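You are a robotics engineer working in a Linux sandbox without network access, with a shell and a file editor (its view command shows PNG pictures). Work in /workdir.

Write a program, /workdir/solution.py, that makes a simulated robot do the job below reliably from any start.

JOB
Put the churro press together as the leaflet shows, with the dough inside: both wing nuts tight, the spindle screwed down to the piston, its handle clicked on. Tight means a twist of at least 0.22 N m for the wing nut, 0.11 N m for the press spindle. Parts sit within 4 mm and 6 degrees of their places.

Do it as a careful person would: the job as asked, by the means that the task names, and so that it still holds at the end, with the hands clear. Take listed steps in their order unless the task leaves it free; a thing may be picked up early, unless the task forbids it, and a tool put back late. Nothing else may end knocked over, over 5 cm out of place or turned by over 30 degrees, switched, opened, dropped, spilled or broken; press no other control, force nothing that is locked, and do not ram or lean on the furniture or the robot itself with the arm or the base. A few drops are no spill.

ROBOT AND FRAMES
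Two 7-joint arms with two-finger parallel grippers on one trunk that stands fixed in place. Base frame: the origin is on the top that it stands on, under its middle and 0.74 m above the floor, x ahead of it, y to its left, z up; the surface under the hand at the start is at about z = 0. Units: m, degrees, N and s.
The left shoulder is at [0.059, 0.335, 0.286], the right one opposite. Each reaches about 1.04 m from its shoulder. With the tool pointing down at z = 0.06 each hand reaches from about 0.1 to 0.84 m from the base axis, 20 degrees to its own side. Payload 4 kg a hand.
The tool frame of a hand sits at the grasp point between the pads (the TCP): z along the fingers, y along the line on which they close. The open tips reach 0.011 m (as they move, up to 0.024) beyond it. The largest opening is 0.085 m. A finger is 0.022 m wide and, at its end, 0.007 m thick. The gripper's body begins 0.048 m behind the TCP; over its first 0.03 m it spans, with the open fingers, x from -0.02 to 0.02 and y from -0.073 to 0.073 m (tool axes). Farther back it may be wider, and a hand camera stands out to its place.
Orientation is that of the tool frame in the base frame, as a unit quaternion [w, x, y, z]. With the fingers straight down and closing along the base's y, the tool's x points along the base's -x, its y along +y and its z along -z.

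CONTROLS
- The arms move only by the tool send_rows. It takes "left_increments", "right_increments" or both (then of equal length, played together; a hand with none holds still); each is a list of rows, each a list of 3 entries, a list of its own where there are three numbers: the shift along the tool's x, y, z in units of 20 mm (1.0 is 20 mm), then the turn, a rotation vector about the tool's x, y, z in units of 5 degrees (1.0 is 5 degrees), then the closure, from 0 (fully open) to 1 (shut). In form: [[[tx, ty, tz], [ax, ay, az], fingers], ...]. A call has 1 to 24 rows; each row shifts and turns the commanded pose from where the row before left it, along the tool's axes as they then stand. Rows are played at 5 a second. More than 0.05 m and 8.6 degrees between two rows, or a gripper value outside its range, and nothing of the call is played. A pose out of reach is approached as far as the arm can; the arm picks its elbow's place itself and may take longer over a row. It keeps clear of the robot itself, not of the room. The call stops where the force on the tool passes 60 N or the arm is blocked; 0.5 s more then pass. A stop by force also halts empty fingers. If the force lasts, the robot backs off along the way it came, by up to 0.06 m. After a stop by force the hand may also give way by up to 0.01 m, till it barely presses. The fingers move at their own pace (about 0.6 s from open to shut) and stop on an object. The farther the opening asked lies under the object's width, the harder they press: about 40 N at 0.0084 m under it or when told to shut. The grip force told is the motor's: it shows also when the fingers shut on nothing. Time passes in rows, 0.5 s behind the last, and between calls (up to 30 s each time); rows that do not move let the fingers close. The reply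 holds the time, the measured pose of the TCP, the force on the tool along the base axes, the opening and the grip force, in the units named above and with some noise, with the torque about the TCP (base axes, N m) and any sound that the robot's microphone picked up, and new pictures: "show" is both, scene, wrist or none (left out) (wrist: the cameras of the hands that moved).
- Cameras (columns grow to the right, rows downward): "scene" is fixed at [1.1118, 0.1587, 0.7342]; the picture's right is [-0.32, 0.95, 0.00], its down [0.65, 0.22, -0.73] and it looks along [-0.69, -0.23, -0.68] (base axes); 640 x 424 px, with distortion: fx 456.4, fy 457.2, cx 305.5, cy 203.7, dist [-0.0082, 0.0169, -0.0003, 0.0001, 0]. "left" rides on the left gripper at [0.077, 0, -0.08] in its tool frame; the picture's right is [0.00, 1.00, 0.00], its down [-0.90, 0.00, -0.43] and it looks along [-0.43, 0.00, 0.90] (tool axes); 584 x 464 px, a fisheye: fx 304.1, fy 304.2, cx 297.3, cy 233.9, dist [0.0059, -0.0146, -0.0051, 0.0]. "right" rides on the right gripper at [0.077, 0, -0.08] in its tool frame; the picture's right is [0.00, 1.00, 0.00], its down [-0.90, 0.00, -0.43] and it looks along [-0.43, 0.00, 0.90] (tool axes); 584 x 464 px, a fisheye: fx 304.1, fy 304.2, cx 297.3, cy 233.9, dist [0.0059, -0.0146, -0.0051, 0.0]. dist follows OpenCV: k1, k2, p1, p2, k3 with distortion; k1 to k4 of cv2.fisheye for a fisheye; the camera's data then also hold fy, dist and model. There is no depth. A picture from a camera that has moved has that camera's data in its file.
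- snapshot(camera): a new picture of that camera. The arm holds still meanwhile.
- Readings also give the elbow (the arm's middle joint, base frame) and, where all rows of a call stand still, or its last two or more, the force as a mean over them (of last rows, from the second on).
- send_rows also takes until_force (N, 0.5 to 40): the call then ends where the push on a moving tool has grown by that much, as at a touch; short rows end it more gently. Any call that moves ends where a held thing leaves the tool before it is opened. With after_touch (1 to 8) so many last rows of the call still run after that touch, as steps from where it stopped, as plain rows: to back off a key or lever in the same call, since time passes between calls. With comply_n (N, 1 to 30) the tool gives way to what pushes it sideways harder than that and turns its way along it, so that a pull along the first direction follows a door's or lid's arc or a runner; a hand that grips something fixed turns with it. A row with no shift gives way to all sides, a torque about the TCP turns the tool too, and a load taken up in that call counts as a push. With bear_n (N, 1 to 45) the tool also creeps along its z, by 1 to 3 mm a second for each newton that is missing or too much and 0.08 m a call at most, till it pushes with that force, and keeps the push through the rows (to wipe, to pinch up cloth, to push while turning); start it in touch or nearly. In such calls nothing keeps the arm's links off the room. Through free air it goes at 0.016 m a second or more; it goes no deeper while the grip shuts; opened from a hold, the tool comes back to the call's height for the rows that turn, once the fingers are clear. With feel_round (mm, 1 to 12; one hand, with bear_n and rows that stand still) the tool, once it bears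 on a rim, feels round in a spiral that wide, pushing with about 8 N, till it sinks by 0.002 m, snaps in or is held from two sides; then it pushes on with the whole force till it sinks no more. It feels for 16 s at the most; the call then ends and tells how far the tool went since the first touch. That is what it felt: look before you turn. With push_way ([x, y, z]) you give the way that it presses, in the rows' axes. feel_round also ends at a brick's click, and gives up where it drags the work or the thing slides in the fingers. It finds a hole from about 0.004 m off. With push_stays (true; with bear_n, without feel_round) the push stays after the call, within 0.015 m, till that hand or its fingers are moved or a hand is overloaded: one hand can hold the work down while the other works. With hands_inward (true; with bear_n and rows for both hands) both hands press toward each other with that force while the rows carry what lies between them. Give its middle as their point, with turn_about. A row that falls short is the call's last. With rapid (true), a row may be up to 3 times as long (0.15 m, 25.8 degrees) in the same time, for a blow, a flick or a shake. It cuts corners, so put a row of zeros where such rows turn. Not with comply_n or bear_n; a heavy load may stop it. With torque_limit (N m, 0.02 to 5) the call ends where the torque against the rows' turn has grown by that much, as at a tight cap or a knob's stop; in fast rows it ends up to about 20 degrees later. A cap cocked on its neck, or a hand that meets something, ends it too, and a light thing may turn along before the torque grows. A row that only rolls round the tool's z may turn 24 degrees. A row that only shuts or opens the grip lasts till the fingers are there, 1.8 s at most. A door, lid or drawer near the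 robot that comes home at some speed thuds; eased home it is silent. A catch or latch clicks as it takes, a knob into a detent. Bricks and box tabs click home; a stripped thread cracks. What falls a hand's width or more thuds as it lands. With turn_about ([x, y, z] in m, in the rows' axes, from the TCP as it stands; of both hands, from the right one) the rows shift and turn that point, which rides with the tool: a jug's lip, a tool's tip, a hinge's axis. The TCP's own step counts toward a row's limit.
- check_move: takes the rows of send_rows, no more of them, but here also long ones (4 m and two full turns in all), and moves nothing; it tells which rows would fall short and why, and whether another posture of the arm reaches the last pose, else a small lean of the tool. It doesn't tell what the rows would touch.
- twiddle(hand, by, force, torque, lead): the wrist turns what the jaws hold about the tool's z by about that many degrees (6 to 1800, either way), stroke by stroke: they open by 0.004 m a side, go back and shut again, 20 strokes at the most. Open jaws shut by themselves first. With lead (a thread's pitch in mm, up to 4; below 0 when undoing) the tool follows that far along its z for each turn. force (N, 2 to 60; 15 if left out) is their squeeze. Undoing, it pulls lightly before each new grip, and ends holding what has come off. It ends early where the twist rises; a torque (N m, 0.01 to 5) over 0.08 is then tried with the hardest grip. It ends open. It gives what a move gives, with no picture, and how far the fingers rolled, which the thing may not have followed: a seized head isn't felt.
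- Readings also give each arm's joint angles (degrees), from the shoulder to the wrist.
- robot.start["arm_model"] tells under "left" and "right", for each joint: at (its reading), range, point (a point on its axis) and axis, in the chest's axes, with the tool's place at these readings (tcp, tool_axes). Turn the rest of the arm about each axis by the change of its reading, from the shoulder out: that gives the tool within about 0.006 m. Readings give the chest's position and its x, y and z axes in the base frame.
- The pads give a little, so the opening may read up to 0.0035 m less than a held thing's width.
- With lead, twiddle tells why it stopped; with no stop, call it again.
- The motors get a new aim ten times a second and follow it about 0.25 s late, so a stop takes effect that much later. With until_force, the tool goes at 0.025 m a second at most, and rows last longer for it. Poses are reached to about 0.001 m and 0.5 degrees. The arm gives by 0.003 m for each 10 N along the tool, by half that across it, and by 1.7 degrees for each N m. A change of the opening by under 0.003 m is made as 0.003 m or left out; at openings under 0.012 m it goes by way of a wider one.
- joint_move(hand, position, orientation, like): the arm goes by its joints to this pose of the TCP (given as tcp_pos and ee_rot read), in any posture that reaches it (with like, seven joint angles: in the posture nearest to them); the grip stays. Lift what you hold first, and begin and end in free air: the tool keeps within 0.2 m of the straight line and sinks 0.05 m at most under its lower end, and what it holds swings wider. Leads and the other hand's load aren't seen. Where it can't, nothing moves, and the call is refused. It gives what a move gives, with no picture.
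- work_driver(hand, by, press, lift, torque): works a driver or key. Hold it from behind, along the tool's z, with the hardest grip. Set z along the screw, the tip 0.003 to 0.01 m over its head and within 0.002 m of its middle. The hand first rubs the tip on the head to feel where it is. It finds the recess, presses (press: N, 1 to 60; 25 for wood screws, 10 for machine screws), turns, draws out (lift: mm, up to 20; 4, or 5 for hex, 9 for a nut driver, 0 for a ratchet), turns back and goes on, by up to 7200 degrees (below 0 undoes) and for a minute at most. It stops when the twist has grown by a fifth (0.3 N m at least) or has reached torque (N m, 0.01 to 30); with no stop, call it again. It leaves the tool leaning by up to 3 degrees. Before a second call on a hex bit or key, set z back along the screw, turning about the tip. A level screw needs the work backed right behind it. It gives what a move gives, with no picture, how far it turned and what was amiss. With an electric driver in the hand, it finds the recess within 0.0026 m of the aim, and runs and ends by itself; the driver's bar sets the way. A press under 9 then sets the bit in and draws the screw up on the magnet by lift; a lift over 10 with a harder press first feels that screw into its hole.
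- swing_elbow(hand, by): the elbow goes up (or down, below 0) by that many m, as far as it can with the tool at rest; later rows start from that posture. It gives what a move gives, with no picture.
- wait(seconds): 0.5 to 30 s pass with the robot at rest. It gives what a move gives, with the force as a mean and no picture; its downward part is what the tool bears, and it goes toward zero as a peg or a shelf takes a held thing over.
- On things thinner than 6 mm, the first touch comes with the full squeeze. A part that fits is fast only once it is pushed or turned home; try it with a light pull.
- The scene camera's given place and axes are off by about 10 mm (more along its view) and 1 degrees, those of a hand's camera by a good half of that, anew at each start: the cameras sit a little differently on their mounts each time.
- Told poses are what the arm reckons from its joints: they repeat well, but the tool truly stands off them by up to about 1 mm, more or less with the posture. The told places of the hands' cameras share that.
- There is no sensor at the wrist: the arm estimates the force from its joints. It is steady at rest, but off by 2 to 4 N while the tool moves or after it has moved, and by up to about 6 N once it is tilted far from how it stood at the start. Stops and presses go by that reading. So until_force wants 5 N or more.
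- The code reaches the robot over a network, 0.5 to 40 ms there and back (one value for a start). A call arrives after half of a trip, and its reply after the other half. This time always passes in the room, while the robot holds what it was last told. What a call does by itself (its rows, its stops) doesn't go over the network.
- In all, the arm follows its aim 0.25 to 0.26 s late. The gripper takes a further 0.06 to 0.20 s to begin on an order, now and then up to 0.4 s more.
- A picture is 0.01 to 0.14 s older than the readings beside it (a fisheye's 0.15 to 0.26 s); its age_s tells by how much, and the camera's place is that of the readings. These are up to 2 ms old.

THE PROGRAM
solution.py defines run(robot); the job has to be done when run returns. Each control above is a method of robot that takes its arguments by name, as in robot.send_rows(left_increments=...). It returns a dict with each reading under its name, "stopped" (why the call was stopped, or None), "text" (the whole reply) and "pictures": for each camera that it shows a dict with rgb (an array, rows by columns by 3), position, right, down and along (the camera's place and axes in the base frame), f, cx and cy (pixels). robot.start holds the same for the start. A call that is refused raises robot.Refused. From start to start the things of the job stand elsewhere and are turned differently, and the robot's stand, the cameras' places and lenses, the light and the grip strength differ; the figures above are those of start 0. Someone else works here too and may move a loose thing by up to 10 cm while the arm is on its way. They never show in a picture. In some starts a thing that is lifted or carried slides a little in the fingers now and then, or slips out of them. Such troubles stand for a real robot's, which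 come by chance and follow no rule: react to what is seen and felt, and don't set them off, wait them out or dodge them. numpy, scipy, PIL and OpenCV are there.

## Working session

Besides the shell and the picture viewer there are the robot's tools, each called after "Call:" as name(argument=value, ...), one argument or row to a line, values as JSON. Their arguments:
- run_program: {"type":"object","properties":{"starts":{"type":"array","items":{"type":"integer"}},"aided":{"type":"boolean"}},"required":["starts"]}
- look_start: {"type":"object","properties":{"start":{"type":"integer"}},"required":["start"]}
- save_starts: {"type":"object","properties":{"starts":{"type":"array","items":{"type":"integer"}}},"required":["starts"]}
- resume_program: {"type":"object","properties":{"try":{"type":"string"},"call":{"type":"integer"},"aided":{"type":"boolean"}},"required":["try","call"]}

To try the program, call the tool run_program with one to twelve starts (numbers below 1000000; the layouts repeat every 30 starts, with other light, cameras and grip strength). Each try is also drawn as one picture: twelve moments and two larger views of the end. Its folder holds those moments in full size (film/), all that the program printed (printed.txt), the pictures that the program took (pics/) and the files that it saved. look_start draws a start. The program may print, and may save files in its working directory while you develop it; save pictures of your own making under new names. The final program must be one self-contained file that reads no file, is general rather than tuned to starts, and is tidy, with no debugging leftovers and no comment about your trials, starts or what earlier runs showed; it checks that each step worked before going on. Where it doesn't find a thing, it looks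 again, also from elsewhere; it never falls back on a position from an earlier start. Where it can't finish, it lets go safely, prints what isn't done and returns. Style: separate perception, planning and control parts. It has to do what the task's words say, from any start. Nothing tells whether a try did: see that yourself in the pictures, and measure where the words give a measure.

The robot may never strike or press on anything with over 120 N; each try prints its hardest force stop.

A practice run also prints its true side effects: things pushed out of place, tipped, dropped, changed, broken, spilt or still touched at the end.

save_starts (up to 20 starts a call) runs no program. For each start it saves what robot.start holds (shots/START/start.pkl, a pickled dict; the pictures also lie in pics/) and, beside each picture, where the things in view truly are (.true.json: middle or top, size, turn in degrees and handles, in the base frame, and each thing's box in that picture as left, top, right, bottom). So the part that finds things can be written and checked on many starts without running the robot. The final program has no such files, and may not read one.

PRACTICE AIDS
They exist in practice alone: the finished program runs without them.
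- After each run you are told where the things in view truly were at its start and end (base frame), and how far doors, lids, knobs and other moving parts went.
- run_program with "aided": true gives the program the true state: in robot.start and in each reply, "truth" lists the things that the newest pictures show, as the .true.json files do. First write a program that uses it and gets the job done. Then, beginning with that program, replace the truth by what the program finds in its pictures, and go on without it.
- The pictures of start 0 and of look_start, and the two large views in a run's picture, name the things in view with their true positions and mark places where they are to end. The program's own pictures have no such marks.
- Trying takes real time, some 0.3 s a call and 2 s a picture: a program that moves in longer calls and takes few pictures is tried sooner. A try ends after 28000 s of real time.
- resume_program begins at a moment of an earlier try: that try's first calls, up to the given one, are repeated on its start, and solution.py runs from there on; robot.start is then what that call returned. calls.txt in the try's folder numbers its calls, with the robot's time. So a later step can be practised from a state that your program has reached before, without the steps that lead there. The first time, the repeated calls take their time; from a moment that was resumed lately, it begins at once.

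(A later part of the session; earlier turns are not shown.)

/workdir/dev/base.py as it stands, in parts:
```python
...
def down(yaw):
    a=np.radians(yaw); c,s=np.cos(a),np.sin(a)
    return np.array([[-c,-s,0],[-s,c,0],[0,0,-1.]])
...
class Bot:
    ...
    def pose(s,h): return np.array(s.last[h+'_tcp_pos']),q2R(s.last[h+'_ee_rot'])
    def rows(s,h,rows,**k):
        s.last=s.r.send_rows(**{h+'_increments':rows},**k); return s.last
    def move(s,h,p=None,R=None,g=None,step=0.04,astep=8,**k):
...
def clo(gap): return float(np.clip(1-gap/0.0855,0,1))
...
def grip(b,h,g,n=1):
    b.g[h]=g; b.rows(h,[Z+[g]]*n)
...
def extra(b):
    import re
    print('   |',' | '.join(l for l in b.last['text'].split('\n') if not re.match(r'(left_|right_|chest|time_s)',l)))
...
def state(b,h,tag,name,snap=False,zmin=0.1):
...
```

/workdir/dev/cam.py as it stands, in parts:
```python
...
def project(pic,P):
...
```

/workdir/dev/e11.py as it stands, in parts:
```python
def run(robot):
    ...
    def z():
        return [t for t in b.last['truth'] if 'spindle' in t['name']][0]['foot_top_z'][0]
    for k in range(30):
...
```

```bash
cd /workdir; cut -c1-330 runs/018_start3/printed.txt | head -30; cat > dev/e14.py <<'EOF'
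def run(robot):
    b=Bot(robot); h='left'; b.g[h]=clo(0.05)
    p,R=b.pose(h); b.move(h,p,down(142)); grip(b,h,1); state(b,h,'grip','nut|stand',True)
    for k in range(30):
        b.rows(h,[[[0,0,0],[0,0,0.5],1]]*2+[Z+[1]]*2); t=state(b,h,'step','nut|stand')
        if 'heard' in b.last['text']: extra(b)
        if t>3.5 or b.last['stopped']: break
    grip(b,h,clo(0.05)); state(b,h,'open','nut|stand',True)
EOF
cat dev/base.py dev/e14.py > solution.py
```

```text
over 117.8 [0.5435, 0.0354, 0.2795] J7 50.3 F [-0.5, -0.1, -0.4] T 0.05 gap 0.024  handle [0.543, 0.035] 118.0 1 [0.252, 0.274]  []
stopped stopped in row 5 (left hand): the force on the tool changed by as much as was asked; the commanded pose now lies on the row's line, as far along as the tool got
down 117.7 [0.5433, 0.0353, 0.2733] J7 50.5 F [-0.3, 0.5, -0.6] T 0.12 gap 0.024  pindle [0.542, 0.035] -177.0 0 [0.176, 0.248] handle [0.543, 0.035] 118.0 1 [0.246, 0.267] stopped in row 5 (left hand): the force on the tool changed by as much []
   | left joints allow a turn about the tool's z of: [140.0, -240.0] | stopped in row 5 (left hand): the force on the tool changed by as much as was asked; the commanded pose now lies on the row's line, as far along as the tool got
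feel 117.2 [0.5414, 0.0354, 0.2636] J7 51.3 F [-0.3, -0.9, 1.9] T 0.04 gap 0.024  handle [0.541, 0.035] 118.0 0 [0.237, 0.258] stopped in row 3 (left hand): it sank and bears again, or is held from []
   | left joints allow a turn about the tool's z of: [140.0, -240.0] | the left tool went since the first touch: [-0.0009, 0.0005, -0.0003] | stopped in row 3 (left hand): it sank and bears again, or is held from two sides; the commanded pose is now the measured one
open 117.2 [0.5413, 0.0356, 0.2633] J7 51.3 F [-0.7, -0.1, 1.0] T 0.05 gap 0.0449  handle [0.541, 0.035] 118.0 0 [0.237, 0.257]  []
stopped stopped in row 5 (left hand): the force on the tool changed by as much as was asked; the commanded pose now lies on the row's line, as far along as the tool got
touch 117.5 [0.5421, 0.035, 0.2813] J7 49.2 F [0.3, 0.9, 1.3] T 0.15 gap 0.0  handle [0.542, 0.035] 118.0 0 [0.237, 0.257] stopped in row 5 (left hand): the force on the tool changed by as much []
   | left joints allow a turn about the tool's z of: [140.0, -240.0] | stopped in row 5 (left hand): the force on the tool changed by as much as was asked; the commanded pose now lies on the row's line, as far along as the tool got
bear 12 117.3 [0.5424, 0.0349, 0.281] J7 49.3 F [-1.4, 1.3, 11.4] T 0.13 gap 0.0  pindle [0.542, 0.035] -177.0 0 [0.176, 0.248] handle [0.542, 0.035] 118.0 0 [0.237, 0.257]  []
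   | left joints allow a turn about the tool's z of: [140.0, -240.0]
bear 20 117.3 [0.5423, 0.0347, 0.2798] J7 49.4 F [-4.1, 1.0, 19.5] T 0.22 gap 0.0  pindle [0.542, 0.035] -177.0 0 [0.176, 0.248] handle [0.542, 0.035] 118.0 0 [0.236, 0.256]  []
   | left joints allow a turn about the tool's z of: [140.0, -240.0] | heard: snap
bear 30 117.4 [0.5422, 0.0347, 0.2798] J7 49.4 F [-6.1, 1.7, 29.9] T 0.25 gap 0.0  pindle [0.542, 0.035] -177.0 0 [0.176, 0.248] handle [0.542, 0.035] 118.0 0 [0.236, 0.256]  []
   | left joints allow a turn about the tool's z of: [140.0, -240.0]
bear 45 117.3 [0.5421, 0.0348, 0.2797] J7 49.4 F [-8.9, 2.7, 44.8] T 0.28 gap 0.0  pindle [0.542, 0.035] -177.0 0 [0.176, 0.248] handle [0.542, 0.035] 118.0 0 [0.236, 0.256]  []
   | left joints allow a turn about the tool's z of: [140.0, -240.0]
up 117.7 [0.542, 0.0346, 0.2799] J7 48.5 F [-4.9, 1.0, 16.6] T 0.1 gap 0.0   stand [0.541, 0.034] 96.0 0 [0.0, 0.205] pindle [0.542, 0.035] -177.0 0 [0.176, 0.248] handle [0.542, 0.035] 118.0 0 [0.236, 0.256]  []
grip 117.7 [0.5415, 0.0353, 0.256] J7 49.0 F [-3.2, 0.2, 0.7] T 0.16 gap 0.0297  handle [0.542, 0.035] 118.0 0 [0.236, 0.256]  []
pull 117.7 [0.5416, 0.0353, 0.256] J7 49.0 F [-3.7, 0.5, -0.7] T 0.14 gap 0.0297  handle [0.542, 0.035] 118.0 0 [0.236, 0.256]  []
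pull 117.7 [0.5416, 0.0353, 0.256] J7 48.9 F [-3.4, 0.2, -2.3] T 0.14 gap 0.0297  handle [0.542, 0.035] 118.0 0 [0.236, 0.256]  []
pull 117.7 [0.5416, 0.0352, 0.256] J7 48.9 F [-3.2, 0.1, -4.0] T 0.15 gap 0.0297  handle [0.542, 0.035] 118.0 0 [0.236, 0.256]  []
twist 108.1 [0.5419, 0.0344, 0.256] J7 57.4 F [-3.6, -1.6, 0.3] T 0.4 gap 0.0293  pindle [0.542, 0.035] -177.0 0 [0.176, 0.248] handle [0.542, 0.035] 118.0 0 [0.236, 0.256]  []
time_s: 677.0
left_tcp_pos: [0.5421, 0.0358, 0.3193]
left_ee_rot: [0.001, 0.854, -0.519, 0.001]
left_contact_force: [0.1, 0.8, -1.7]
left_torque: [-0.13, -0.07, 0.08]
left_finger_gap: 0.0451
```

Call:
resume_program(
  try="runs/014_start3",
  call=270,
  aided=true,
)

```text
start 3: the program ran to its end; ended at 368 s after 35 calls; force stops 0; side effects: none; picture: runs/019_start3/film.png
truly, at the start (base frame, m): churro press stand middle [0.541, 0.035, 0.103], turned 96.0 degrees; star nozzle middle [0.6, -0.17, 0.014], turned 90.0 degrees; press barrel middle [0.45, -0.285, 0.048], turned 90.0 degrees; churro dough plug middle [0.6, -0.285, 0.027], turned 90.0 degrees; press piston middle [0.45, -0.17, 0.028], turned 90.0 degrees; press crossbar middle [0.54, 0.256, 0.011], turned 88.0 degrees; wing nut middle [0.624, 0.219, 0.014], turned 88.0 degrees; wing nut middle [0.627, 0.319, 0.014], turned 88.0 degrees; press spindle middle [0.453, 0.354, 0.04], turned 88.0 degrees; press handle middle [0.455, 0.244, 0.014], turned 88.0 degrees; churro press tray middle [0.525, -0.23, 0.006], turned 90.0 degrees; churro press tray middle [0.531, 0.281, 0.013], turned 88.0 degrees; leaflet middle [0.226, -0.044, 0.133], turned 90.0 degrees
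truly, at the end (base frame, m): churro press stand middle [0.477, 0.075, 0.103], turned 10.0 degrees; star nozzle middle [0.476, 0.075, 0.073], turned 6.0 degrees; press barrel middle [0.476, 0.074, 0.111], turned 7.0 degrees; press piston middle [0.476, 0.073, 0.152], turned 8.0 degrees; press crossbar middle [0.477, 0.074, 0.185], turned 10.0 degrees; wing nut middle [0.531, 0.085, 0.202], turned 26.0 degrees; wing nut middle [0.63, 0.334, 0.014], turned 90.0 degrees; press spindle middle [0.455, 0.365, 0.04], turned 90.0 degrees; press handle middle [0.459, 0.255, 0.014], turned 90.0 degrees; churro press tray middle [0.535, 0.295, 0.013], turned 90.0 degrees; leaflet middle [0.226, -0.044, 0.133], turned 90.0 degrees; churro press tray middle [0.525, -0.23, 0.006], turned 90.0 degrees
0.51, 0.035] 63.0 0 [0.0, 0.205] ng nut [0.535, 0.084] 90.0 0 [0.192, 0.212]  []
step 53.4 [0.5349, 0.0852, 0.2197] J7 116.2 F [-0.5, -6.5, -0.4] T 0.92 gap 0.018   stand [0.506, 0.037] 58.0 0 [0.0, 0.205] ng nut [0.535, 0.084] 85.0 0 [0.192, 0.212]  []
step 48.7 [0.5352, 0.0854, 0.2198] J7 120.1 F [-1.5, -5.5, -0.1] T 0.91 gap 0.0185   stand [0.504, 0.039] 56.0 0 [0.0, 0.205] ng nut [0.535, 0.084] 81.0 0 [0.192, 0.212]  []
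step 43.5 [0.5344, 0.0847, 0.2197] J7 124.6 F [-0.5, -5.2, 0.6] T 0.99 gap 0.0187   stand [0.5, 0.04] 51.0 0 [0.0, 0.205] ng nut [0.534, 0.083] 76.0 0 [0.192, 0.212]  []
step 38.4 [0.5337, 0.0842, 0.2197] J7 129.0 F [-2.8, -5.9, 0.2] T 1.05 gap 0.0187   stand [0.496, 0.042] 47.0 0 [0.0, 0.205] ng nut [0.533, 0.083] 71.0 0 [0.192, 0.212]  []
step 33.2 [0.5329, 0.0836, 0.2198] J7 133.3 F [-4.7, -6.8, 0.5] T 1.0 gap 0.0187   stand [0.492, 0.045] 43.0 0 [0.0, 0.205] ng nut [0.532, 0.082] 66.0 0 [0.192, 0.212]  []
step 28.2 [0.5327, 0.0837, 0.2199] J7 137.6 F [-5.6, -6.6, -0.2] T 0.93 gap 0.0185   stand [0.489, 0.048] 39.0 0 [0.0, 0.205] ng nut [0.532, 0.082] 61.0 0 [0.192, 0.212]  []
step 23.3 [0.5328, 0.0839, 0.2199] J7 142.0 F [-4.9, -7.6, -1.2] T 0.88 gap 0.0185   stand [0.486, 0.052] 34.0 0 [0.0, 0.205] ng nut [0.532, 0.083] 55.0 0 [0.192, 0.212]  []
step 18.1 [0.5324, 0.084, 0.2199] J7 147.3 F [-4.4, -7.6, -1.3] T 1.01 gap 0.0185   stand [0.484, 0.056] 29.0 0 [0.0, 0.205] ng nut [0.531, 0.083] 50.0 0 [0.192, 0.212]  []
step 13.3 [0.5318, 0.0841, 0.2199] J7 151.5 F [-5.1, -8.3, -1.0] T 1.0 gap 0.0185   stand [0.481, 0.059] 26.0 0 [0.0, 0.205] ng nut [0.531, 0.083] 45.0 0 [0.192, 0.212]  []
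step 8.4 [0.5323, 0.0846, 0.22] J7 155.7 F [-6.0, -7.1, -0.7] T 1.11 gap 0.0185   stand [0.48, 0.063] 22.0 0 [0.0, 0.205] ng nut [0.531, 0.084] 41.0 0 [0.192, 0.212]  []
step 3.7 [0.5326, 0.0851, 0.2201] J7 159.9 F [-6.0, -5.5, -1.1] T 1.06 gap 0.0185   stand [0.479, 0.067] 18.0 0 [0.0, 0.205] ng nut [0.531, 0.084] 36.0 0 [0.192, 0.212]  []
step -1.5 [0.5328, 0.0853, 0.2201] J7 164.3 F [-5.8, -4.4, -0.4] T 1.01 gap 0.0185   stand [0.478, 0.071] 14.0 0 [0.0, 0.205] ng nut [0.531, 0.084] 31.0 0 [0.192, 0.212]  []
step -6.5 [0.5329, 0.0854, 0.2202] J7 168.7 F [-7.0, -4.9, 0.9] T 0.98 gap 0.0187   stand [0.477, 0.075] 10.0 0 [0.0, 0.205] ng nut [0.531, 0.085] 26.0 0 [0.192, 0.212]  []
open -6.5 [0.5327, 0.0852, 0.2202] J7 168.6 F [-1.3, 1.0, -0.5] T 0.07 gap 0.0495   stand [0.477, 0.075] 10.0 0 [0.0, 0.205] ng nut [0.531, 0.085] 26.0 0 [0.192, 0.212]  []
```

```bash
cd /workdir; cut -c1-230 runs/019_start3/printed.txt | head -40
```

```text
grip 142.2 [0.5362, 0.0897, 0.2194] J7 37.4 F [-0.8, -1.0, 0.9] T 0.12 gap 0.0167   stand [0.541, 0.035] 96.0 0 [0.0, 0.205] ng nut [0.536, 0.09] 142.0 0 [0.192, 0.212]  []
step 137.1 [0.5361, 0.0897, 0.2193] J7 41.8 F [0.1, -0.7, 0.9] T 0.28 gap 0.0167   stand [0.541, 0.035] 96.0 0 [0.0, 0.205] ng nut [0.536, 0.09] 142.0 0 [0.192, 0.212]  []
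step 132.2 [0.5361, 0.0897, 0.2193] J7 46.7 F [0.6, -0.8, 1.4] T 0.04 gap 0.0167   stand [0.541, 0.035] 96.0 0 [0.0, 0.205] ng nut [0.536, 0.09] 142.0 0 [0.192, 0.212]  []
step 127.1 [0.5362, 0.0896, 0.2193] J7 51.0 F [0.5, -0.5, 0.2] T 0.1 gap 0.0165   stand [0.541, 0.035] 96.0 0 [0.0, 0.205] ng nut [0.536, 0.09] 142.0 0 [0.192, 0.212]  []
step 122.4 [0.5362, 0.0895, 0.2193] J7 55.2 F [0.1, -1.3, -0.5] T 0.19 gap 0.0161   stand [0.541, 0.035] 96.0 0 [0.0, 0.205] ng nut [0.536, 0.09] 142.0 0 [0.192, 0.212]  []
step 117.5 [0.5361, 0.0897, 0.2193] J7 59.2 F [-0.2, -0.9, 0.8] T 0.3 gap 0.0161   stand [0.541, 0.035] 96.0 0 [0.0, 0.205] ng nut [0.536, 0.09] 142.0 0 [0.192, 0.212]  []
step 113.1 [0.536, 0.0899, 0.2192] J7 63.1 F [0.6, -0.1, 0.9] T 0.72 gap 0.0165   stand [0.541, 0.035] 96.0 0 [0.0, 0.205] ng nut [0.536, 0.09] 141.0 0 [0.192, 0.212]  []
step 109.0 [0.5361, 0.0899, 0.2192] J7 67.3 F [0.3, 0.1, 0.4] T 1.19 gap 0.0172   stand [0.541, 0.035] 96.0 0 [0.0, 0.205] ng nut [0.536, 0.09] 139.0 0 [0.192, 0.212]  []
step 104.0 [0.5361, 0.0899, 0.2192] J7 71.5 F [-1.0, 0.8, 0.5] T 1.32 gap 0.0176   stand [0.541, 0.035] 96.0 0 [0.0, 0.205] ng nut [0.536, 0.09] 135.0 0 [0.192, 0.212]  []
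step 99.3 [0.5361, 0.09, 0.2192] J7 75.6 F [-1.4, -2.1, 1.7] T 1.29 gap 0.0185   stand [0.541, 0.035] 95.0 0 [0.0, 0.205] ng nut [0.536, 0.09] 131.0 0 [0.192, 0.212]  []
step 94.0 [0.5367, 0.0902, 0.219] J7 80.2 F [0.7, 0.4, 1.0] T 1.19 gap 0.0196   stand [0.541, 0.035] 94.0 0 [0.0, 0.205] ng nut [0.537, 0.09] 128.0 0 [0.192, 0.212]  []
step 88.1 [0.5358, 0.0859, 0.2195] J7 85.0 F [2.9, -3.8, 0.1] T 0.68 gap 0.0165   stand [0.529, 0.031] 83.0 0 [0.0, 0.205] ng nut [0.536, 0.086] 116.0 0 [0.192, 0.212]  []
step 83.7 [0.5359, 0.0861, 0.2194] J7 89.6 F [2.2, -5.0, 0.8] T 0.99 gap 0.0172   stand [0.527, 0.032] 81.0 0 [0.0, 0.205] ng nut [0.536, 0.086] 113.0 0 [0.192, 0.212]  []
step 78.6 [0.5356, 0.086, 0.2195] J7 93.8 F [-0.6, -5.8, 0.6] T 1.09 gap 0.0176   stand [0.524, 0.032] 78.0 0 [0.0, 0.205] ng nut [0.536, 0.086] 109.0 0 [0.192, 0.212]  []
step 73.7 [0.536, 0.0864, 0.2195] J7 98.0 F [2.0, -5.8, 0.9] T 1.06 gap 0.0185   stand [0.522, 0.033] 75.0 0 [0.0, 0.205] ng nut [0.536, 0.086] 106.0 0 [0.192, 0.212]  []
step 68.9 [0.5356, 0.0862, 0.2195] J7 102.2 F [2.3, -4.4, 0.7] T 1.1 gap 0.0185   stand [0.519, 0.033] 72.0 0 [0.0, 0.205] ng nut [0.536, 0.085] 101.0 0 [0.192, 0.212]  []
step 63.3 [0.5354, 0.0854, 0.2196] J7 107.1 F [1.1, -5.9, 0.8] T 0.95 gap 0.0185   stand [0.514, 0.034] 67.0 0 [0.0, 0.205] ng nut [0.535, 0.084] 95.0 0 [0.192, 0.212]  []
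step 58.6 [0.535, 0.0851, 0.2197] J7 110.9 F [0.6, -5.8, 0.0] T 1.11 gap 0.0185   stand [0.51, 0.035] 63.0 0 [0.0, 0.205] ng nut [0.535, 0.084] 90.0 0 [0.192, 0.212]  []
step 53.4 [0.5349, 0.0852, 0.2197] J7 116.2 F [-0.5, -6.5, -0.4] T 0.92 gap 0.018   stand [0.506, 0.037] 58.0 0 [0.0, 0.205] ng nut [0.535, 0.084] 85.0 0 [0.192, 0.212]  []
step 48.7 [0.5352, 0.0854, 0.2198] J7 120.1 F [-1.5, -5.5, -0.1] T 0.91 gap 0.0185   stand [0.504, 0.039] 56.0 0 [0.0, 0.205] ng nut [0.535, 0.084] 81.0 0 [0.192, 0.212]  []
step 43.5 [0.5344, 0.0847, 0.2197] J7 124.6 F [-0.5, -5.2, 0.6] T 0.99 gap 0.0187   stand [0.5, 0.04] 51.0 0 [0.0, 0.205] ng nut [0.534, 0.083] 76.0 0 [0.192, 0.212]  []
step 38.4 [0.5337, 0.0842, 0.2197] J7 129.0 F [-2.8, -5.9, 0.2] T 1.05 gap 0.0187   stand [0.496, 0.042] 47.0 0 [0.0, 0.205] ng nut [0.533, 0.083] 71.0 0 [0.192, 0.212]  []
step 33.2 [0.5329, 0.0836, 0.2198] J7 133.3 F [-4.7, -6.8, 0.5] T 1.0 gap 0.0187   stand [0.492, 0.045] 43.0 0 [0.0, 0.205] ng nut [0.532, 0.082] 66.0 0 [0.192, 0.212]  []
step 28.2 [0.5327, 0.0837, 0.2199] J7 137.6 F [-5.6, -6.6, -0.2] T 0.93 gap 0.0185   stand [0.489, 0.048] 39.0 0 [0.0, 0.205] ng nut [0.532, 0.082] 61.0 0 [0.192, 0.212]  []
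step 23.3 [0.5328, 0.0839, 0.2199] J7 142.0 F [-4.9, -7.6, -1.2] T 0.88 gap 0.0185   stand [0.486, 0.052] 34.0 0 [0.0, 0.205] ng nut [0.532, 0.083] 55.0 0 [0.192, 0.212]  []
step 18.1 [0.5324, 0.084, 0.2199] J7 147.3 F [-4.4, -7.6, -1.3] T 1.01 gap 0.0185   stand [0.484, 0.056] 29.0 0 [0.0, 0.205] ng nut [0.531, 0.083] 50.0 0 [0.192, 0.212]  []
step 13.3 [0.5318, 0.0841, 0.2199] J7 151.5 F [-5.1, -8.3, -1.0] T 1.0 gap 0.0185   stand [0.481, 0.059] 26.0 0 [0.0, 0.205] ng nut [0.531, 0.083] 45.0 0 [0.192, 0.212]  []
step 8.4 [0.5323, 0.0846, 0.22] J7 155.7 F [-6.0, -7.1, -0.7] T 1.11 gap 0.0185   stand [0.48, 0.063] 22.0 0 [0.0, 0.205] ng nut [0.531, 0.084] 41.0 0 [0.192, 0.212]  []
step 3.7 [0.5326, 0.0851, 0.2201] J7 159.9 F [-6.0, -5.5, -1.1] T 1.06 gap 0.0185   stand [0.479, 0.067] 18.0 0 [0.0, 0.205] ng nut [0.531, 0.084] 36.0 0 [0.192, 0.212]  []
step -1.5 [0.5328, 0.0853, 0.2201] J7 164.3 F [-5.8, -4.4, -0.4] T 1.01 gap 0.0185   stand [0.478, 0.071] 14.0 0 [0.0, 0.205] ng nut [0.531, 0.084] 31.0 0 [0.192, 0.212]  []
step -6.5 [0.5329, 0.0854, 0.2202] J7 168.7 F [-7.0, -4.9, 0.9] T 0.98 gap 0.0187   stand [0.477, 0.075] 10.0 0 [0.0, 0.205] ng nut [0.531, 0.085] 26.0 0 [0.192, 0.212]  []
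open -6.5 [0.5327, 0.0852, 0.2202] J7 168.6 F [-1.3, 1.0, -0.5] T 0.07 gap 0.0495   stand [0.477, 0.075] 10.0 0 [0.0, 0.205] ng nut [0.531, 0.085] 26.0 0 [0.192, 0.212]  []
```

```bash
cd /workdir; python3 - <<'EOF'
import pickle,cv2,numpy as np,json,glob
ims=[]
for s in range(0,30,1):
    d=pickle.load(open(f'shots/{s}/start.pkl','rb'))
    im=d['pictures']['scene']['rgb']; im=cv2.resize(im,(320,212),interpolation=cv2.INTER_AREA); cv2.putText(im,str(s),(4,16),0,.6,(255,255,0),2); ims.append(im)
cv2.imwrite('pics/t.png',np.vstack([np.hstack(ims[i:i+6]) for i in range(0,30,6)])[...,::-1])
for s in range(30):
    d=pickle.load(open(f'shots/{s}/start.pkl','rb'))
    T=json.load(open(glob.glob(f'shots/{s}/pics/*scene.true.json')[0])); T=T['things'] if isinstance(T,dict) else T
    st=[t for t in T if 'stand' in t['name']]
    print(s,d['left_tcp_pos'],d['left_joint angles'][6],d['right_tcp_pos'],d['right_joint angles'][6],d['chest position'],[(t['centre'],t['yaw']) for t in st])
print(d.keys()); print(d['pictures']['left'].keys())
EOF
```

```text
0 [0.417, 0.1946, 0.3656] 151.7 [0.429, -0.165, 0.351] 145.4 [0.0001, 0.0, 0.2858] [([0.552, -0.056, 0.103], 131.0)]
1 [0.414, 0.2001, 0.3314] 130.8 [0.428, -0.1674, 0.2623] 138.8 [-0.0001, -0.0001, 0.2858] [([0.512, -0.048, 0.103], -52.0)]
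2 [0.4944, 0.2273, 0.2771] 140.9 [0.4349, -0.1496, 0.2697] 142.0 [0.0, -0.0001, 0.2857] [([0.472, -0.028, 0.103], 45.0)]
3 [0.4276, 0.1694, 0.2787] 147.3 [0.4993, -0.2156, 0.2957] 144.1 [0.0001, -0.0001, 0.2858] [([0.541, 0.035, 0.103], 96.0)]
4 [0.4386, 0.1358, 0.3165] 141.0 [0.3587, -0.113, 0.3571] 140.2 [-0.0, -0.0, 0.2859] [([0.517, -0.053, 0.103], 146.0)]
5 [0.4263, 0.172, 0.3589] 136.0 [0.428, -0.169, 0.348] 141.0 [0.0, 0.0001, 0.2859] [([0.46, 0.0, 0.103], 45.0)]
6 [0.497, 0.2203, 0.2685] 144.0 [0.5221, -0.2423, 0.272] 147.2 [-0.0001, 0.0001, 0.2858] [([0.47, -0.002, 0.103], 49.0)]
7 [0.4179, 0.1927, 0.3302] 150.7 [0.4331, -0.1563, 0.2775] 141.6 [-0.0, -0.0001, 0.2858] [([0.519, -0.057, 0.103], 165.0)]
8 [0.4208, 0.1857, 0.3116] 151.1 [0.4408, -0.131, 0.3309] 140.4 [-0.0, 0.0001, 0.2858] [([0.464, 0.072, 0.103], 55.0)]
9 [0.4388, 0.1373, 0.3209] 141.1 [0.408, -0.2122, 0.3518] 144.2 [0.0, 0.0002, 0.2861] [([0.531, -0.061, 0.103], 135.0)]
10 [0.4278, 0.1679, 0.3424] 146.1 [0.4172, -0.1933, 0.3203] 143.1 [-0.0002, -0.0, 0.2858] [([0.47, 0.01, 0.103], 45.0)]
11 [0.4752, 0.2636, 0.3338] 140.5 [0.4313, -0.1592, 0.3025] 144.3 [-0.0, -0.0, 0.2858] [([0.501, -0.038, 0.103], -31.0)]
12 [0.4843, 0.2461, 0.3113] 150.7 [0.4208, -0.186, 0.3464] 143.7 [-0.0, 0.0001, 0.286] [([0.488, -0.041, 0.103], 39.0)]
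13 [0.4205, 0.1853, 0.2841] 146.9 [0.4233, -0.1783, 0.368] 143.3 [-0.0001, -0.0, 0.2858] [([0.523, -0.053, 0.103], 37.0)]
14 [0.4303, 0.1624, 0.31] 137.2 [0.4367, -0.144, 0.2829] 140.2 [-0.0, -0.0001, 0.2856] [([0.477, -0.03, 0.103], 42.0)]
15 [0.4924, 0.2305, 0.2873] 147.8 [0.4282, -0.1673, 0.2701] 141.2 [0.0001, -0.0001, 0.2857] [([0.555, 0.02, 0.103], 90.0)]
16 [0.5094, 0.1888, 0.2815] 144.0 [0.4992, -0.3353, 0.2816] -158.7 [-0.0, 0.0002, 0.2858] [([0.492, -0.024, 0.103], 52.0)]
17 [0.354, 0.1256, 0.3695] 141.6 [0.4399, -0.1331, 0.3005] 138.7 [-0.0, 0.0, 0.2858] [([0.481, -0.031, 0.103], 39.0)]
18 [0.4867, 0.2415, 0.2611] 147.1 [0.4432, -0.1214, 0.3325] 143.0 [0.0, 0.0001, 0.2858] [([0.452, 0.077, 0.103], 132.0)]
19 [0.4238, 0.1788, 0.363] 151.8 [0.486, -0.2448, 0.2828] 140.5 [-0.0001, 0.0001, 0.2857] [([0.486, -0.025, 0.103], 43.0)]
20 [0.4423, 0.1253, 0.3133] 143.2 [0.4814, -0.2519, 0.3109] 139.3 [0.0, 0.0, 0.2857] [([0.602, -0.081, 0.103], -82.0)]
21 [0.4176, 0.1918, 0.3297] 130.3 [0.4761, -0.2626, 0.303] 142.5 [0.0, -0.0, 0.286] [([0.473, -0.057, 0.103], -46.0)]
22 [0.4367, 0.1441, 0.2891] 140.4 [0.499, -0.3354, 0.2888] 166.4 [0.0001, 0.0001, 0.2857] [([0.424, -0.035, 0.103], 45.0)]
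23 [0.4293, 0.1632, 0.3631] 145.7 [0.4142, -0.1997, 0.3472] 142.0 [-0.0, -0.0001, 0.2858] [([0.48, -0.036, 0.103], 41.0)]
24 [0.4125, 0.2038, 0.3504] 131.2 [0.436, -0.1459, 0.2794] 139.7 [0.0, 0.0, 0.2856] [([0.481, -0.023, 0.103], 43.0)]
25 [0.4041, 0.2197, 0.3671] 160.1 [0.4249, -0.1743, 0.276] 141.0 [0.0001, -0.0, 0.2858] [([0.493, -0.032, 0.103], -146.0)]
26 [0.4432, 0.1214, 0.2747] 137.1 [0.4256, -0.1735, 0.3697] 143.6 [-0.0001, 0.0001, 0.2857] [([0.441, -0.034, 0.103], 47.0)]
27 [0.4299, 0.1625, 0.3693] 145.8 [0.4031, -0.2214, 0.3536] 146.4 [-0.0001, -0.0, 0.2858] [([0.522, -0.078, 0.103], -127.0)]
28 [0.4821, 0.2494, 0.2837] 150.5 [0.4271, -0.1701, 0.3291] 141.1 [0.0, 0.0002, 0.2859] [([0.51, -0.04, 0.103], 49.0)]
29 [0.5037, 0.2965, 0.322] 146.9 [0.4192, -0.1898, 0.3598] 146.7 [-0.0001, 0.0001, 0.2858] [([0.525, 0.025, 0.103], 90.0)]
dict_keys(['stopped', 'text', 'time_s', 'left_tcp_pos', 'left_ee_rot', 'left_contact_force', 'left_torque', 'left_finger_gap', 'left_grasp_force', 'left_joint angles', 'left_elbow', 'right_tcp_pos', 'right_ee_rot', 'right_contact_force', 'right_torque', 'right_finger_gap', 'right_grasp_force', 'right_joint angles', 'right_elbow', 'chest position', 'chest axes', 'pictures', 'arm_model'])
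dict_keys(['position', 'right', 'down', 'along', 'f', 'cx', 'cy', 'fy', 'dist', 'model', 'age_s', 'rgb'])
```

View /workdir/pics/t.png

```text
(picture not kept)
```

```bash
cd /workdir; cat > dev/data.py <<'EOF'
import pickle,json,glob,numpy as np
NAMES={'churro press stand':'stand','star nozzle':'nozzle','press barrel':'barrel','churro dough plug':'dough','press piston':'piston','press crossbar':'crossbar','wing nut':'nut','press spindle':'spindle','press handle':'handle','churro press tray':'tray','leaflet':'leaflet'}
def start(s):
    d=pickle.load(open(f'/workdir/shots/{s}/start.pkl','rb')); T={}
    for c in ('scene','left','right'):
        t=json.load(open(glob.glob(f'/workdir/shots/{s}/pics/*{c}.true.json')[0])); T[c]=t['things'] if isinstance(t,dict) else t
    allt={}
    for c in T:
        for t in T[c]: allt[(t['name'],tuple(t['centre']))]=t
    return d,[dict(t,name=NAMES[t['name']]) for t in allt.values()]
EOF
cd dev; python3 - <<'EOF'
from data import *; from cam import *; import cv2
ims=[]
for s in (0,2,3,8,10,16,18,20,22,23,25,28):
    d,T=start(s)
    for c in ('left','right'):
        im=d['pictures'][c]['rgb']; im=cv2.resize(im,(312,248),interpolation=cv2.INTER_AREA)[::-1,::-1].copy(); cv2.putText(im,f'{s}{c}',(4,16),0,.6,(255,255,0),2); ims.append(im)
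cv2.imwrite('../pics/t.png',np.vstack([np.hstack(ims[i:i+6]) for i in range(0,24,6)])[...,::-1])
d,T=start(16); print(d['right_joint angles'],d['right_ee_rot']); d,T=start(22); print(d['right_joint angles'],d['right_ee_rot'])
print(d['arm_model']['left'])
for s in range(30):
    d,T=start(s); print(s,sorted(set(t['foot_top_z'][0] for t in T)),len(T),d['left_ee_rot'],d['right_ee_rot'],d['pictures']['left']['f'],d['pictures']['right']['f'])
EOF
```

```text
[35.9, 24.8, 54.8, 89.2, -20.6, 76.6, -158.7] [0.001, -0.001, 1.0, 0.0]
[-27.8, 23.8, -40.1, 85.8, 15.5, 76.1, 166.4] [0.0, 0.0, 1.0, 0.0]
{'at': [-2.28, 21.04, -40.11, 89.33, 13.88, 74.69, 140.38], 'range': [[-175.0, 175.0], [-126.0, 126.0], [-175.0, 175.0], [2.0, 145.0], [-175.0, 175.0], [-117.0, 117.0], [-175.0, 175.0]], 'point': [[0.06, 0.33, -0.1283], [0.0598, 0.3354, 0.0], [0.135, 0.3448, 0.1964], [0.2069, 0.3427, 0.3942], [0.3581, 0.2095, 0.3407], [0.4367, 0.1442, 0.3128], [0.4366, 0.1441, 0.1453]], 'axis': [[0.0, 0.0, -1.0], [-0.0399, 0.9992, 0.0], [0.3588, 0.0143, 0.9333], [0.5703, 0.7882, -0.2313], [0.7431, -0.615, -0.2638], [0.6376, 0.7704, 0.0], [0.0003, -0.0001, -1.0]], 'slides': [False, False, False, False, False, False, False], 'tcp': [0.4367, 0.1441, 0.0033], 'tool_axes': [[-1.0, -0.0001, -0.0002], [-0.0001, 1.0, -0.0001], [0.0003, -0.0001, -1.0]]}
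0 [0.0, 0.004] 13 [0.0, 0.0, 1.0, 0.0] [0.001, 0.0, 1.0, 0.001] 304.1 304.1
1 [0.0, 0.004] 13 [0.0, 0.001, 1.0, 0.0] [0.0, 0.001, 1.0, 0.0] 304.1 304.1
2 [0.0, 0.004] 13 [0.002, 0.0, 1.0, -0.001] [0.001, 0.0, 1.0, -0.001] 304.1 304.1
3 [0.0, 0.004] 13 [0.0, 0.0, 1.0, 0.0] [0.001, -0.001, 1.0, 0.0] 304.1 304.1
4 [0.0, 0.004] 13 [-0.001, 0.001, 1.0, 0.0] [0.0, 0.0, 1.0, 0.0] 304.1 304.1
5 [0.0, 0.004] 13 [0.0, 0.001, 1.0, 0.0] [0.001, 0.001, 1.0, 0.002] 304.1 304.1
6 [0.0, 0.004] 13 [0.0, -0.001, 1.0, 0.0] [0.0, 0.0, 1.0, 0.0] 304.1 304.1
7 [0.0, 0.004] 13 [0.0, 0.0, 1.0, 0.001] [0.001, 0.0, 1.0, 0.0] 304.1 304.1
8 [0.0, 0.004] 13 [0.0, 0.0, 1.0, 0.0] [0.0, 0.0, 1.0, 0.0] 304.1 304.1
9 [0.0, 0.004] 13 [0.0, 0.0, 1.0, 0.0] [0.001, 0.0, 1.0, 0.001] 304.1 304.1
10 [0.0, 0.004] 13 [0.0, 0.001, 1.0, 0.0] [0.001, 0.0, 1.0, 0.0] 304.1 304.1
11 [0.0, 0.004] 13 [-0.001, 0.0, 1.0, 0.0] [0.0, 0.0, 1.0, 0.0] 304.1 304.1
12 [0.0, 0.004] 13 [0.001, 0.001, 1.0, -0.001] [0.0, 0.001, 1.0, 0.001] 304.1 304.1
13 [0.0, 0.004] 13 [0.0, 0.0, 1.0, 0.0] [0.0, 0.0, 1.0, 0.0] 304.1 304.1
14 [0.0, 0.004] 13 [0.0, 0.0, 1.0, 0.0] [0.0, 0.0, 1.0, 0.0] 304.1 304.1
15 [0.0, 0.004] 13 [0.0, -0.001, 1.0, 0.0] [0.0, 0.0, 1.0, 0.0] 304.1 304.1
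16 [0.0, 0.004] 13 [0.0, 0.0, 1.0, 0.0] [0.001, -0.001, 1.0, 0.0] 304.1 304.1
17 [0.0, 0.004] 12 [0.0, 0.0, 1.0, 0.0] [-0.001, 0.0, 1.0, 0.0] 304.1 304.1
18 [0.0, 0.004] 13 [0.0, 0.0, 1.0, 0.0] [0.0, 0.0, 1.0, 0.0] 304.1 304.1
19 [0.0, 0.004] 13 [0.0, 0.0, 1.0, -0.001] [0.001, 0.001, 1.0, 0.0] 304.1 304.1
20 [0.0, 0.004] 13 [0.0, 0.0, 1.0, 0.0] [0.0, -0.001, 1.0, 0.0] 304.1 304.1
21 [0.0, 0.004] 13 [0.001, 0.0, 1.0, 0.0] [0.001, 0.001, 1.0, 0.001] 304.1 304.1
22 [0.0, 0.004] 13 [0.0, 0.0, 1.0, 0.0] [0.0, 0.0, 1.0, 0.0] 304.1 304.1
23 [0.0, 0.004] 13 [0.0, 0.0, 1.0, 0.0] [0.0, 0.0, 1.0, 0.0] 304.1 304.1
24 [0.0, 0.004] 13 [0.0, 0.0, 1.0, -0.001] [0.0, 0.0, 1.0, 0.0] 304.1 304.1
25 [0.0, 0.004] 13 [0.0, 0.0, 1.0, 0.0] [0.0, -0.001, 1.0, 0.0] 304.1 304.1
26 [0.0, 0.004] 13 [0.0, 0.001, 1.0, 0.0] [0.0, 0.0, 1.0, 0.0] 304.1 304.1
27 [0.0, 0.004] 13 [0.0, 0.0, 1.0, 0.0] [0.0, 0.0, 1.0, 0.001] 304.1 304.1
28 [0.0, 0.004] 13 [0.001, 0.002, 1.0, 0.001] [0.001, -0.001, 1.0, 0.0] 304.1 304.1
29 [0.0, 0.004] 13 [0.0, -0.001, 1.0, 0.0] [0.001, 0.0, 1.0, 0.001] 304.1 304.1
```

View /workdir/pics/t.png

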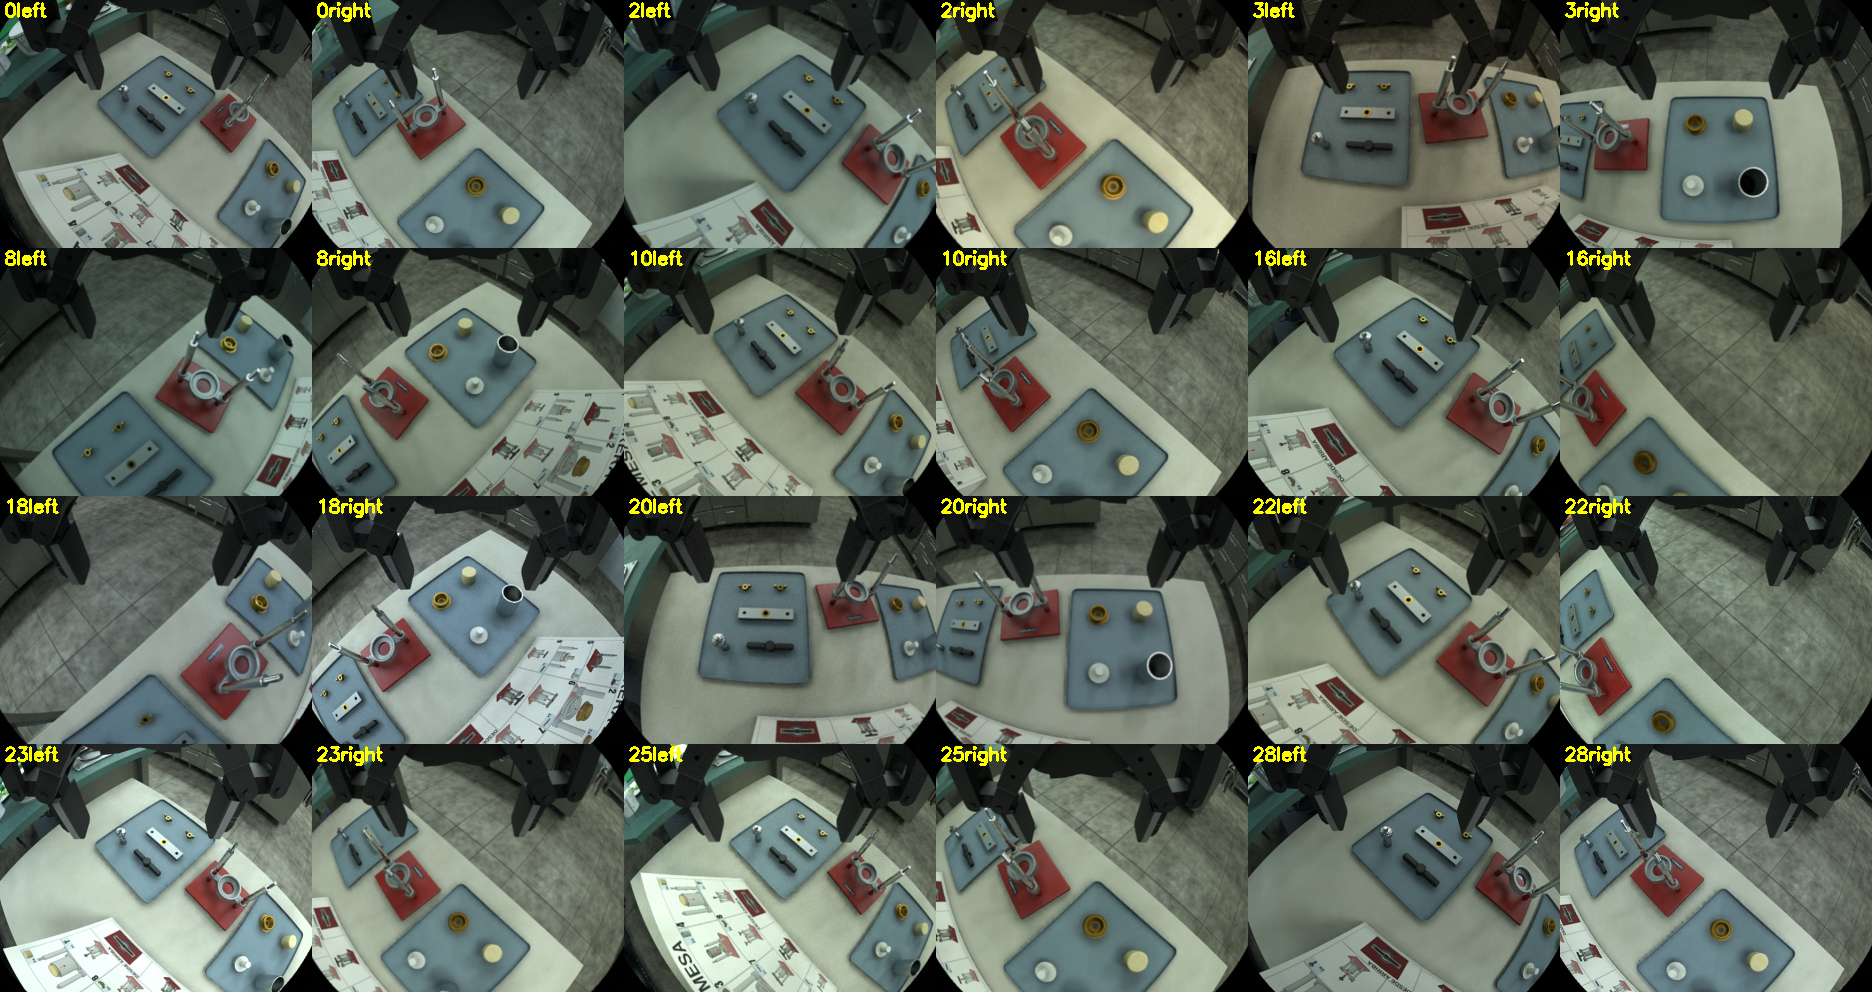

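```bash
cd /workdir/dev; cat > col.py <<'EOF'
from data import *; from cam import *; import cv2
from collections import defaultdict
def white(rgb):
    px=rgb[::4,::4].reshape(-1,3).astype('f')+1; lum=px.mean(1)
    px=px[(lum>np.percentile(lum,75))&(lum<np.percentile(lum,97))]
    L=np.log(px); c=L[:,0]-L[:,2]; lo,hi=np.percentile(c,[45,90])
    return np.exp(np.median(L[(c>=lo)&(c<=hi)],0))
S=defaultdict(list)
pr={'nozzle':[(.0205,.02),(.025,.004),(.015,.005)],'barrel':[(.0257,.088),(.012,.088)],'dough':[(.01,.045)],'piston':[(.017,.0115),(.003,.048)],'nut':[(.006,.011)],'spindle':[(.010,.058)],'handle':[(.004,.02)]}
for s in range(30):
    d,T=start(s)
    for c in ('left','right','scene'):
        pic=d['pictures'][c]; w=white(pic['rgb']); L=np.log((cv2.GaussianBlur(pic['rgb'],(0,0),.7)+1.)/w).astype('f')
        F=np.stack([L.mean(2),L[...,0]-L[...,1],(L[...,0]+L[...,1])/2-L[...,2]],-1)
        S['white'+c[0]].append(w)
        def samp(P,key):
            uv=project(pic,P); 
            if c!='scene' and (uv[:,1].max()>280 or uv.min()<15 or uv[:,0].max()>560): return
            if c=='scene' and (uv.min()<5 or uv[:,0].max()>630 or uv[:,1].max()>420): return
            S[key+('_S' if c=='scene' else '')].append(np.median(F[uv[:,1].round().astype(int),uv[:,0].round().astype(int)],0))
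        a=np.arange(24)*np.pi/12; ring=np.stack([np.cos(a),np.sin(a),0*a],1)
        for t in T:
            b=np.array([*t['centre'][:2],t['foot_top_z'][0]]); y=np.radians(t['yaw']); u=np.array([np.cos(y),np.sin(y),0]); v=np.array([-u[1],u[0],0])
            if t['name']=='tray': samp(b+ring*.115,'tray'); 
            if t['name']=='stand': samp(b+ring*.06+[0,0,.012],'plate'); samp(b+ring*.115,'table')
            if t['name']=='crossbar': samp(b+[0,0,.014]+np.array([-.04,-.03,.03,.04])[:,None]*u,'bar')
            if t['name']=='dough': samp(b+[0,0,.045]+ring*.01,'dough')
            if t['name']=='piston': samp(b+[0,0,.0115]+ring*.012,'piston')
            if t['name']=='nozzle': samp(b+[0,0,.012]+ring*.015,'nozzle')
            if t['name']=='barrel': samp(b+[0,0,.088]+ring*.01,'barrel_in')
            if t['name']=='handle': samp(b+[0,0,.016]+np.array([-.04,-.03,0,.03,.04])[:,None]*u,'handle')
for k in sorted(S):
    v=np.array(S[k]); print(k.ljust(12),len(v),*[np.round(np.percentile(v,p,axis=0),2) for p in (3,25,50,75,97)])
EOF
python3 col.py
```

```text
bar          15 [-0.47 -0.11 -0.13] [-0.19 -0.08 -0.12] [-0.05 -0.06 -0.11] [ 0.05 -0.04 -0.1 ] [ 0.15 -0.03 -0.08]
bar_S        30 [-0.76 -0.17 -0.25] [-0.51 -0.12 -0.18] [-0.35 -0.06 -0.12] [-0.2  -0.05 -0.11] [ 0.   -0.04 -0.1 ]
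barrel_in    13 [-2.41 -0.32 -0.22] [-2.25 -0.24 -0.19] [-1.94 -0.19 -0.15] [-1.82 -0.16 -0.12] [-1.2  -0.07 -0.09]
barrel_in_S  30 [-2.33 -0.27 -0.2 ] [-2.02 -0.2  -0.15] [-0.95 -0.11 -0.11] [-0.54 -0.05 -0.08] [-0.19 -0.01 -0.03]
dough        33 [-0.08  0.04  0.15] [0.05 0.05 0.2 ] [0.08 0.06 0.21] [0.11 0.06 0.21] [0.14 0.06 0.22]
dough_S      30 [-0.56 -0.14 -0.21] [-0.29  0.01  0.01] [0.01 0.04 0.2 ] [0.11 0.06 0.22] [0.18 0.07 0.24]
handle       45 [-2.09 -0.19 -0.24] [-1.4  -0.15 -0.2 ] [-1.2  -0.12 -0.15] [-0.97 -0.09 -0.12] [-0.57 -0.03 -0.09]
handle_S     30 [-1.9  -0.26 -0.27] [-1.26 -0.17 -0.24] [-0.79 -0.15 -0.23] [-0.51 -0.12 -0.19] [-0.38 -0.03 -0.12]
nozzle       56 [-1.59  0.16  0.67] [-1.23  0.2   0.85] [-1.12  0.22  0.99] [-0.88  0.26  1.15] [-0.6   0.35  1.71]
nozzle_S     30 [-1.49 -0.14 -0.23] [-1.08  0.09  0.36] [-0.83  0.18  0.67] [-0.54  0.21  0.9 ] [-0.3   0.25  1.15]
piston       48 [-0.25 -0.03 -0.07] [-0.09 -0.03 -0.06] [-0.02 -0.02 -0.06] [ 0.05 -0.02 -0.05] [ 0.15 -0.01 -0.04]
piston_S     30 [-0.52 -0.15 -0.24] [-0.33 -0.05 -0.1 ] [-0.17 -0.04 -0.08] [-0.05 -0.03 -0.07] [ 0.04 -0.02 -0.05]
plate        56 [-1.08  0.37  0.12] [-1.01  0.56  0.23] [-0.93  0.69  0.3 ] [-0.84  0.85  0.39] [-0.52  1.01  0.51]
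plate_S      30 [-1.09  0.17  0.07] [-0.96  0.45  0.15] [-0.77  0.62  0.24] [-0.66  0.71  0.31] [-0.48  1.05  0.52]
table        41 [-0.26 -0.01 -0.01] [-0.13 -0.   -0.  ] [-0.11 -0.   -0.  ] [-0.08  0.    0.  ] [-0.05  0.01  0.02]
table_S      30 [-0.33 -0.01 -0.02] [-0.18 -0.   -0.01] [-0.13  0.   -0.  ] [-0.08  0.    0.  ] [-0.01  0.01  0.01]
tray         15 [-0.54 -0.16 -0.23] [-0.48 -0.16 -0.22] [-0.43 -0.15 -0.22] [-0.32 -0.15 -0.21] [-0.3  -0.14 -0.2 ]
tray_S       59 [-0.51 -0.18 -0.25] [-0.44 -0.16 -0.24] [-0.39 -0.15 -0.23] [-0.35 -0.14 -0.22] [-0.27 -0.12 -0.19]
whitel       30 [125.74 128.35 106.74] [141.25 150.75 132.25] [150.  163.  144.5] [158.75 173.25 155.  ] [188.47 200.12 178.64]
whiter       30 [133.44 145.05 127.27] [139.75 151.25 132.25] [151.5 160.  143. ] [166.75 175.75 156.5 ] [178.43 195.17 179.78]
whites       30 [115.22 125.61 107.  ] [124.25 134.25 115.25] [137.5 145.  123. ] [145.75 156.   138.5 ] [162.26 170.17 148.47]
```

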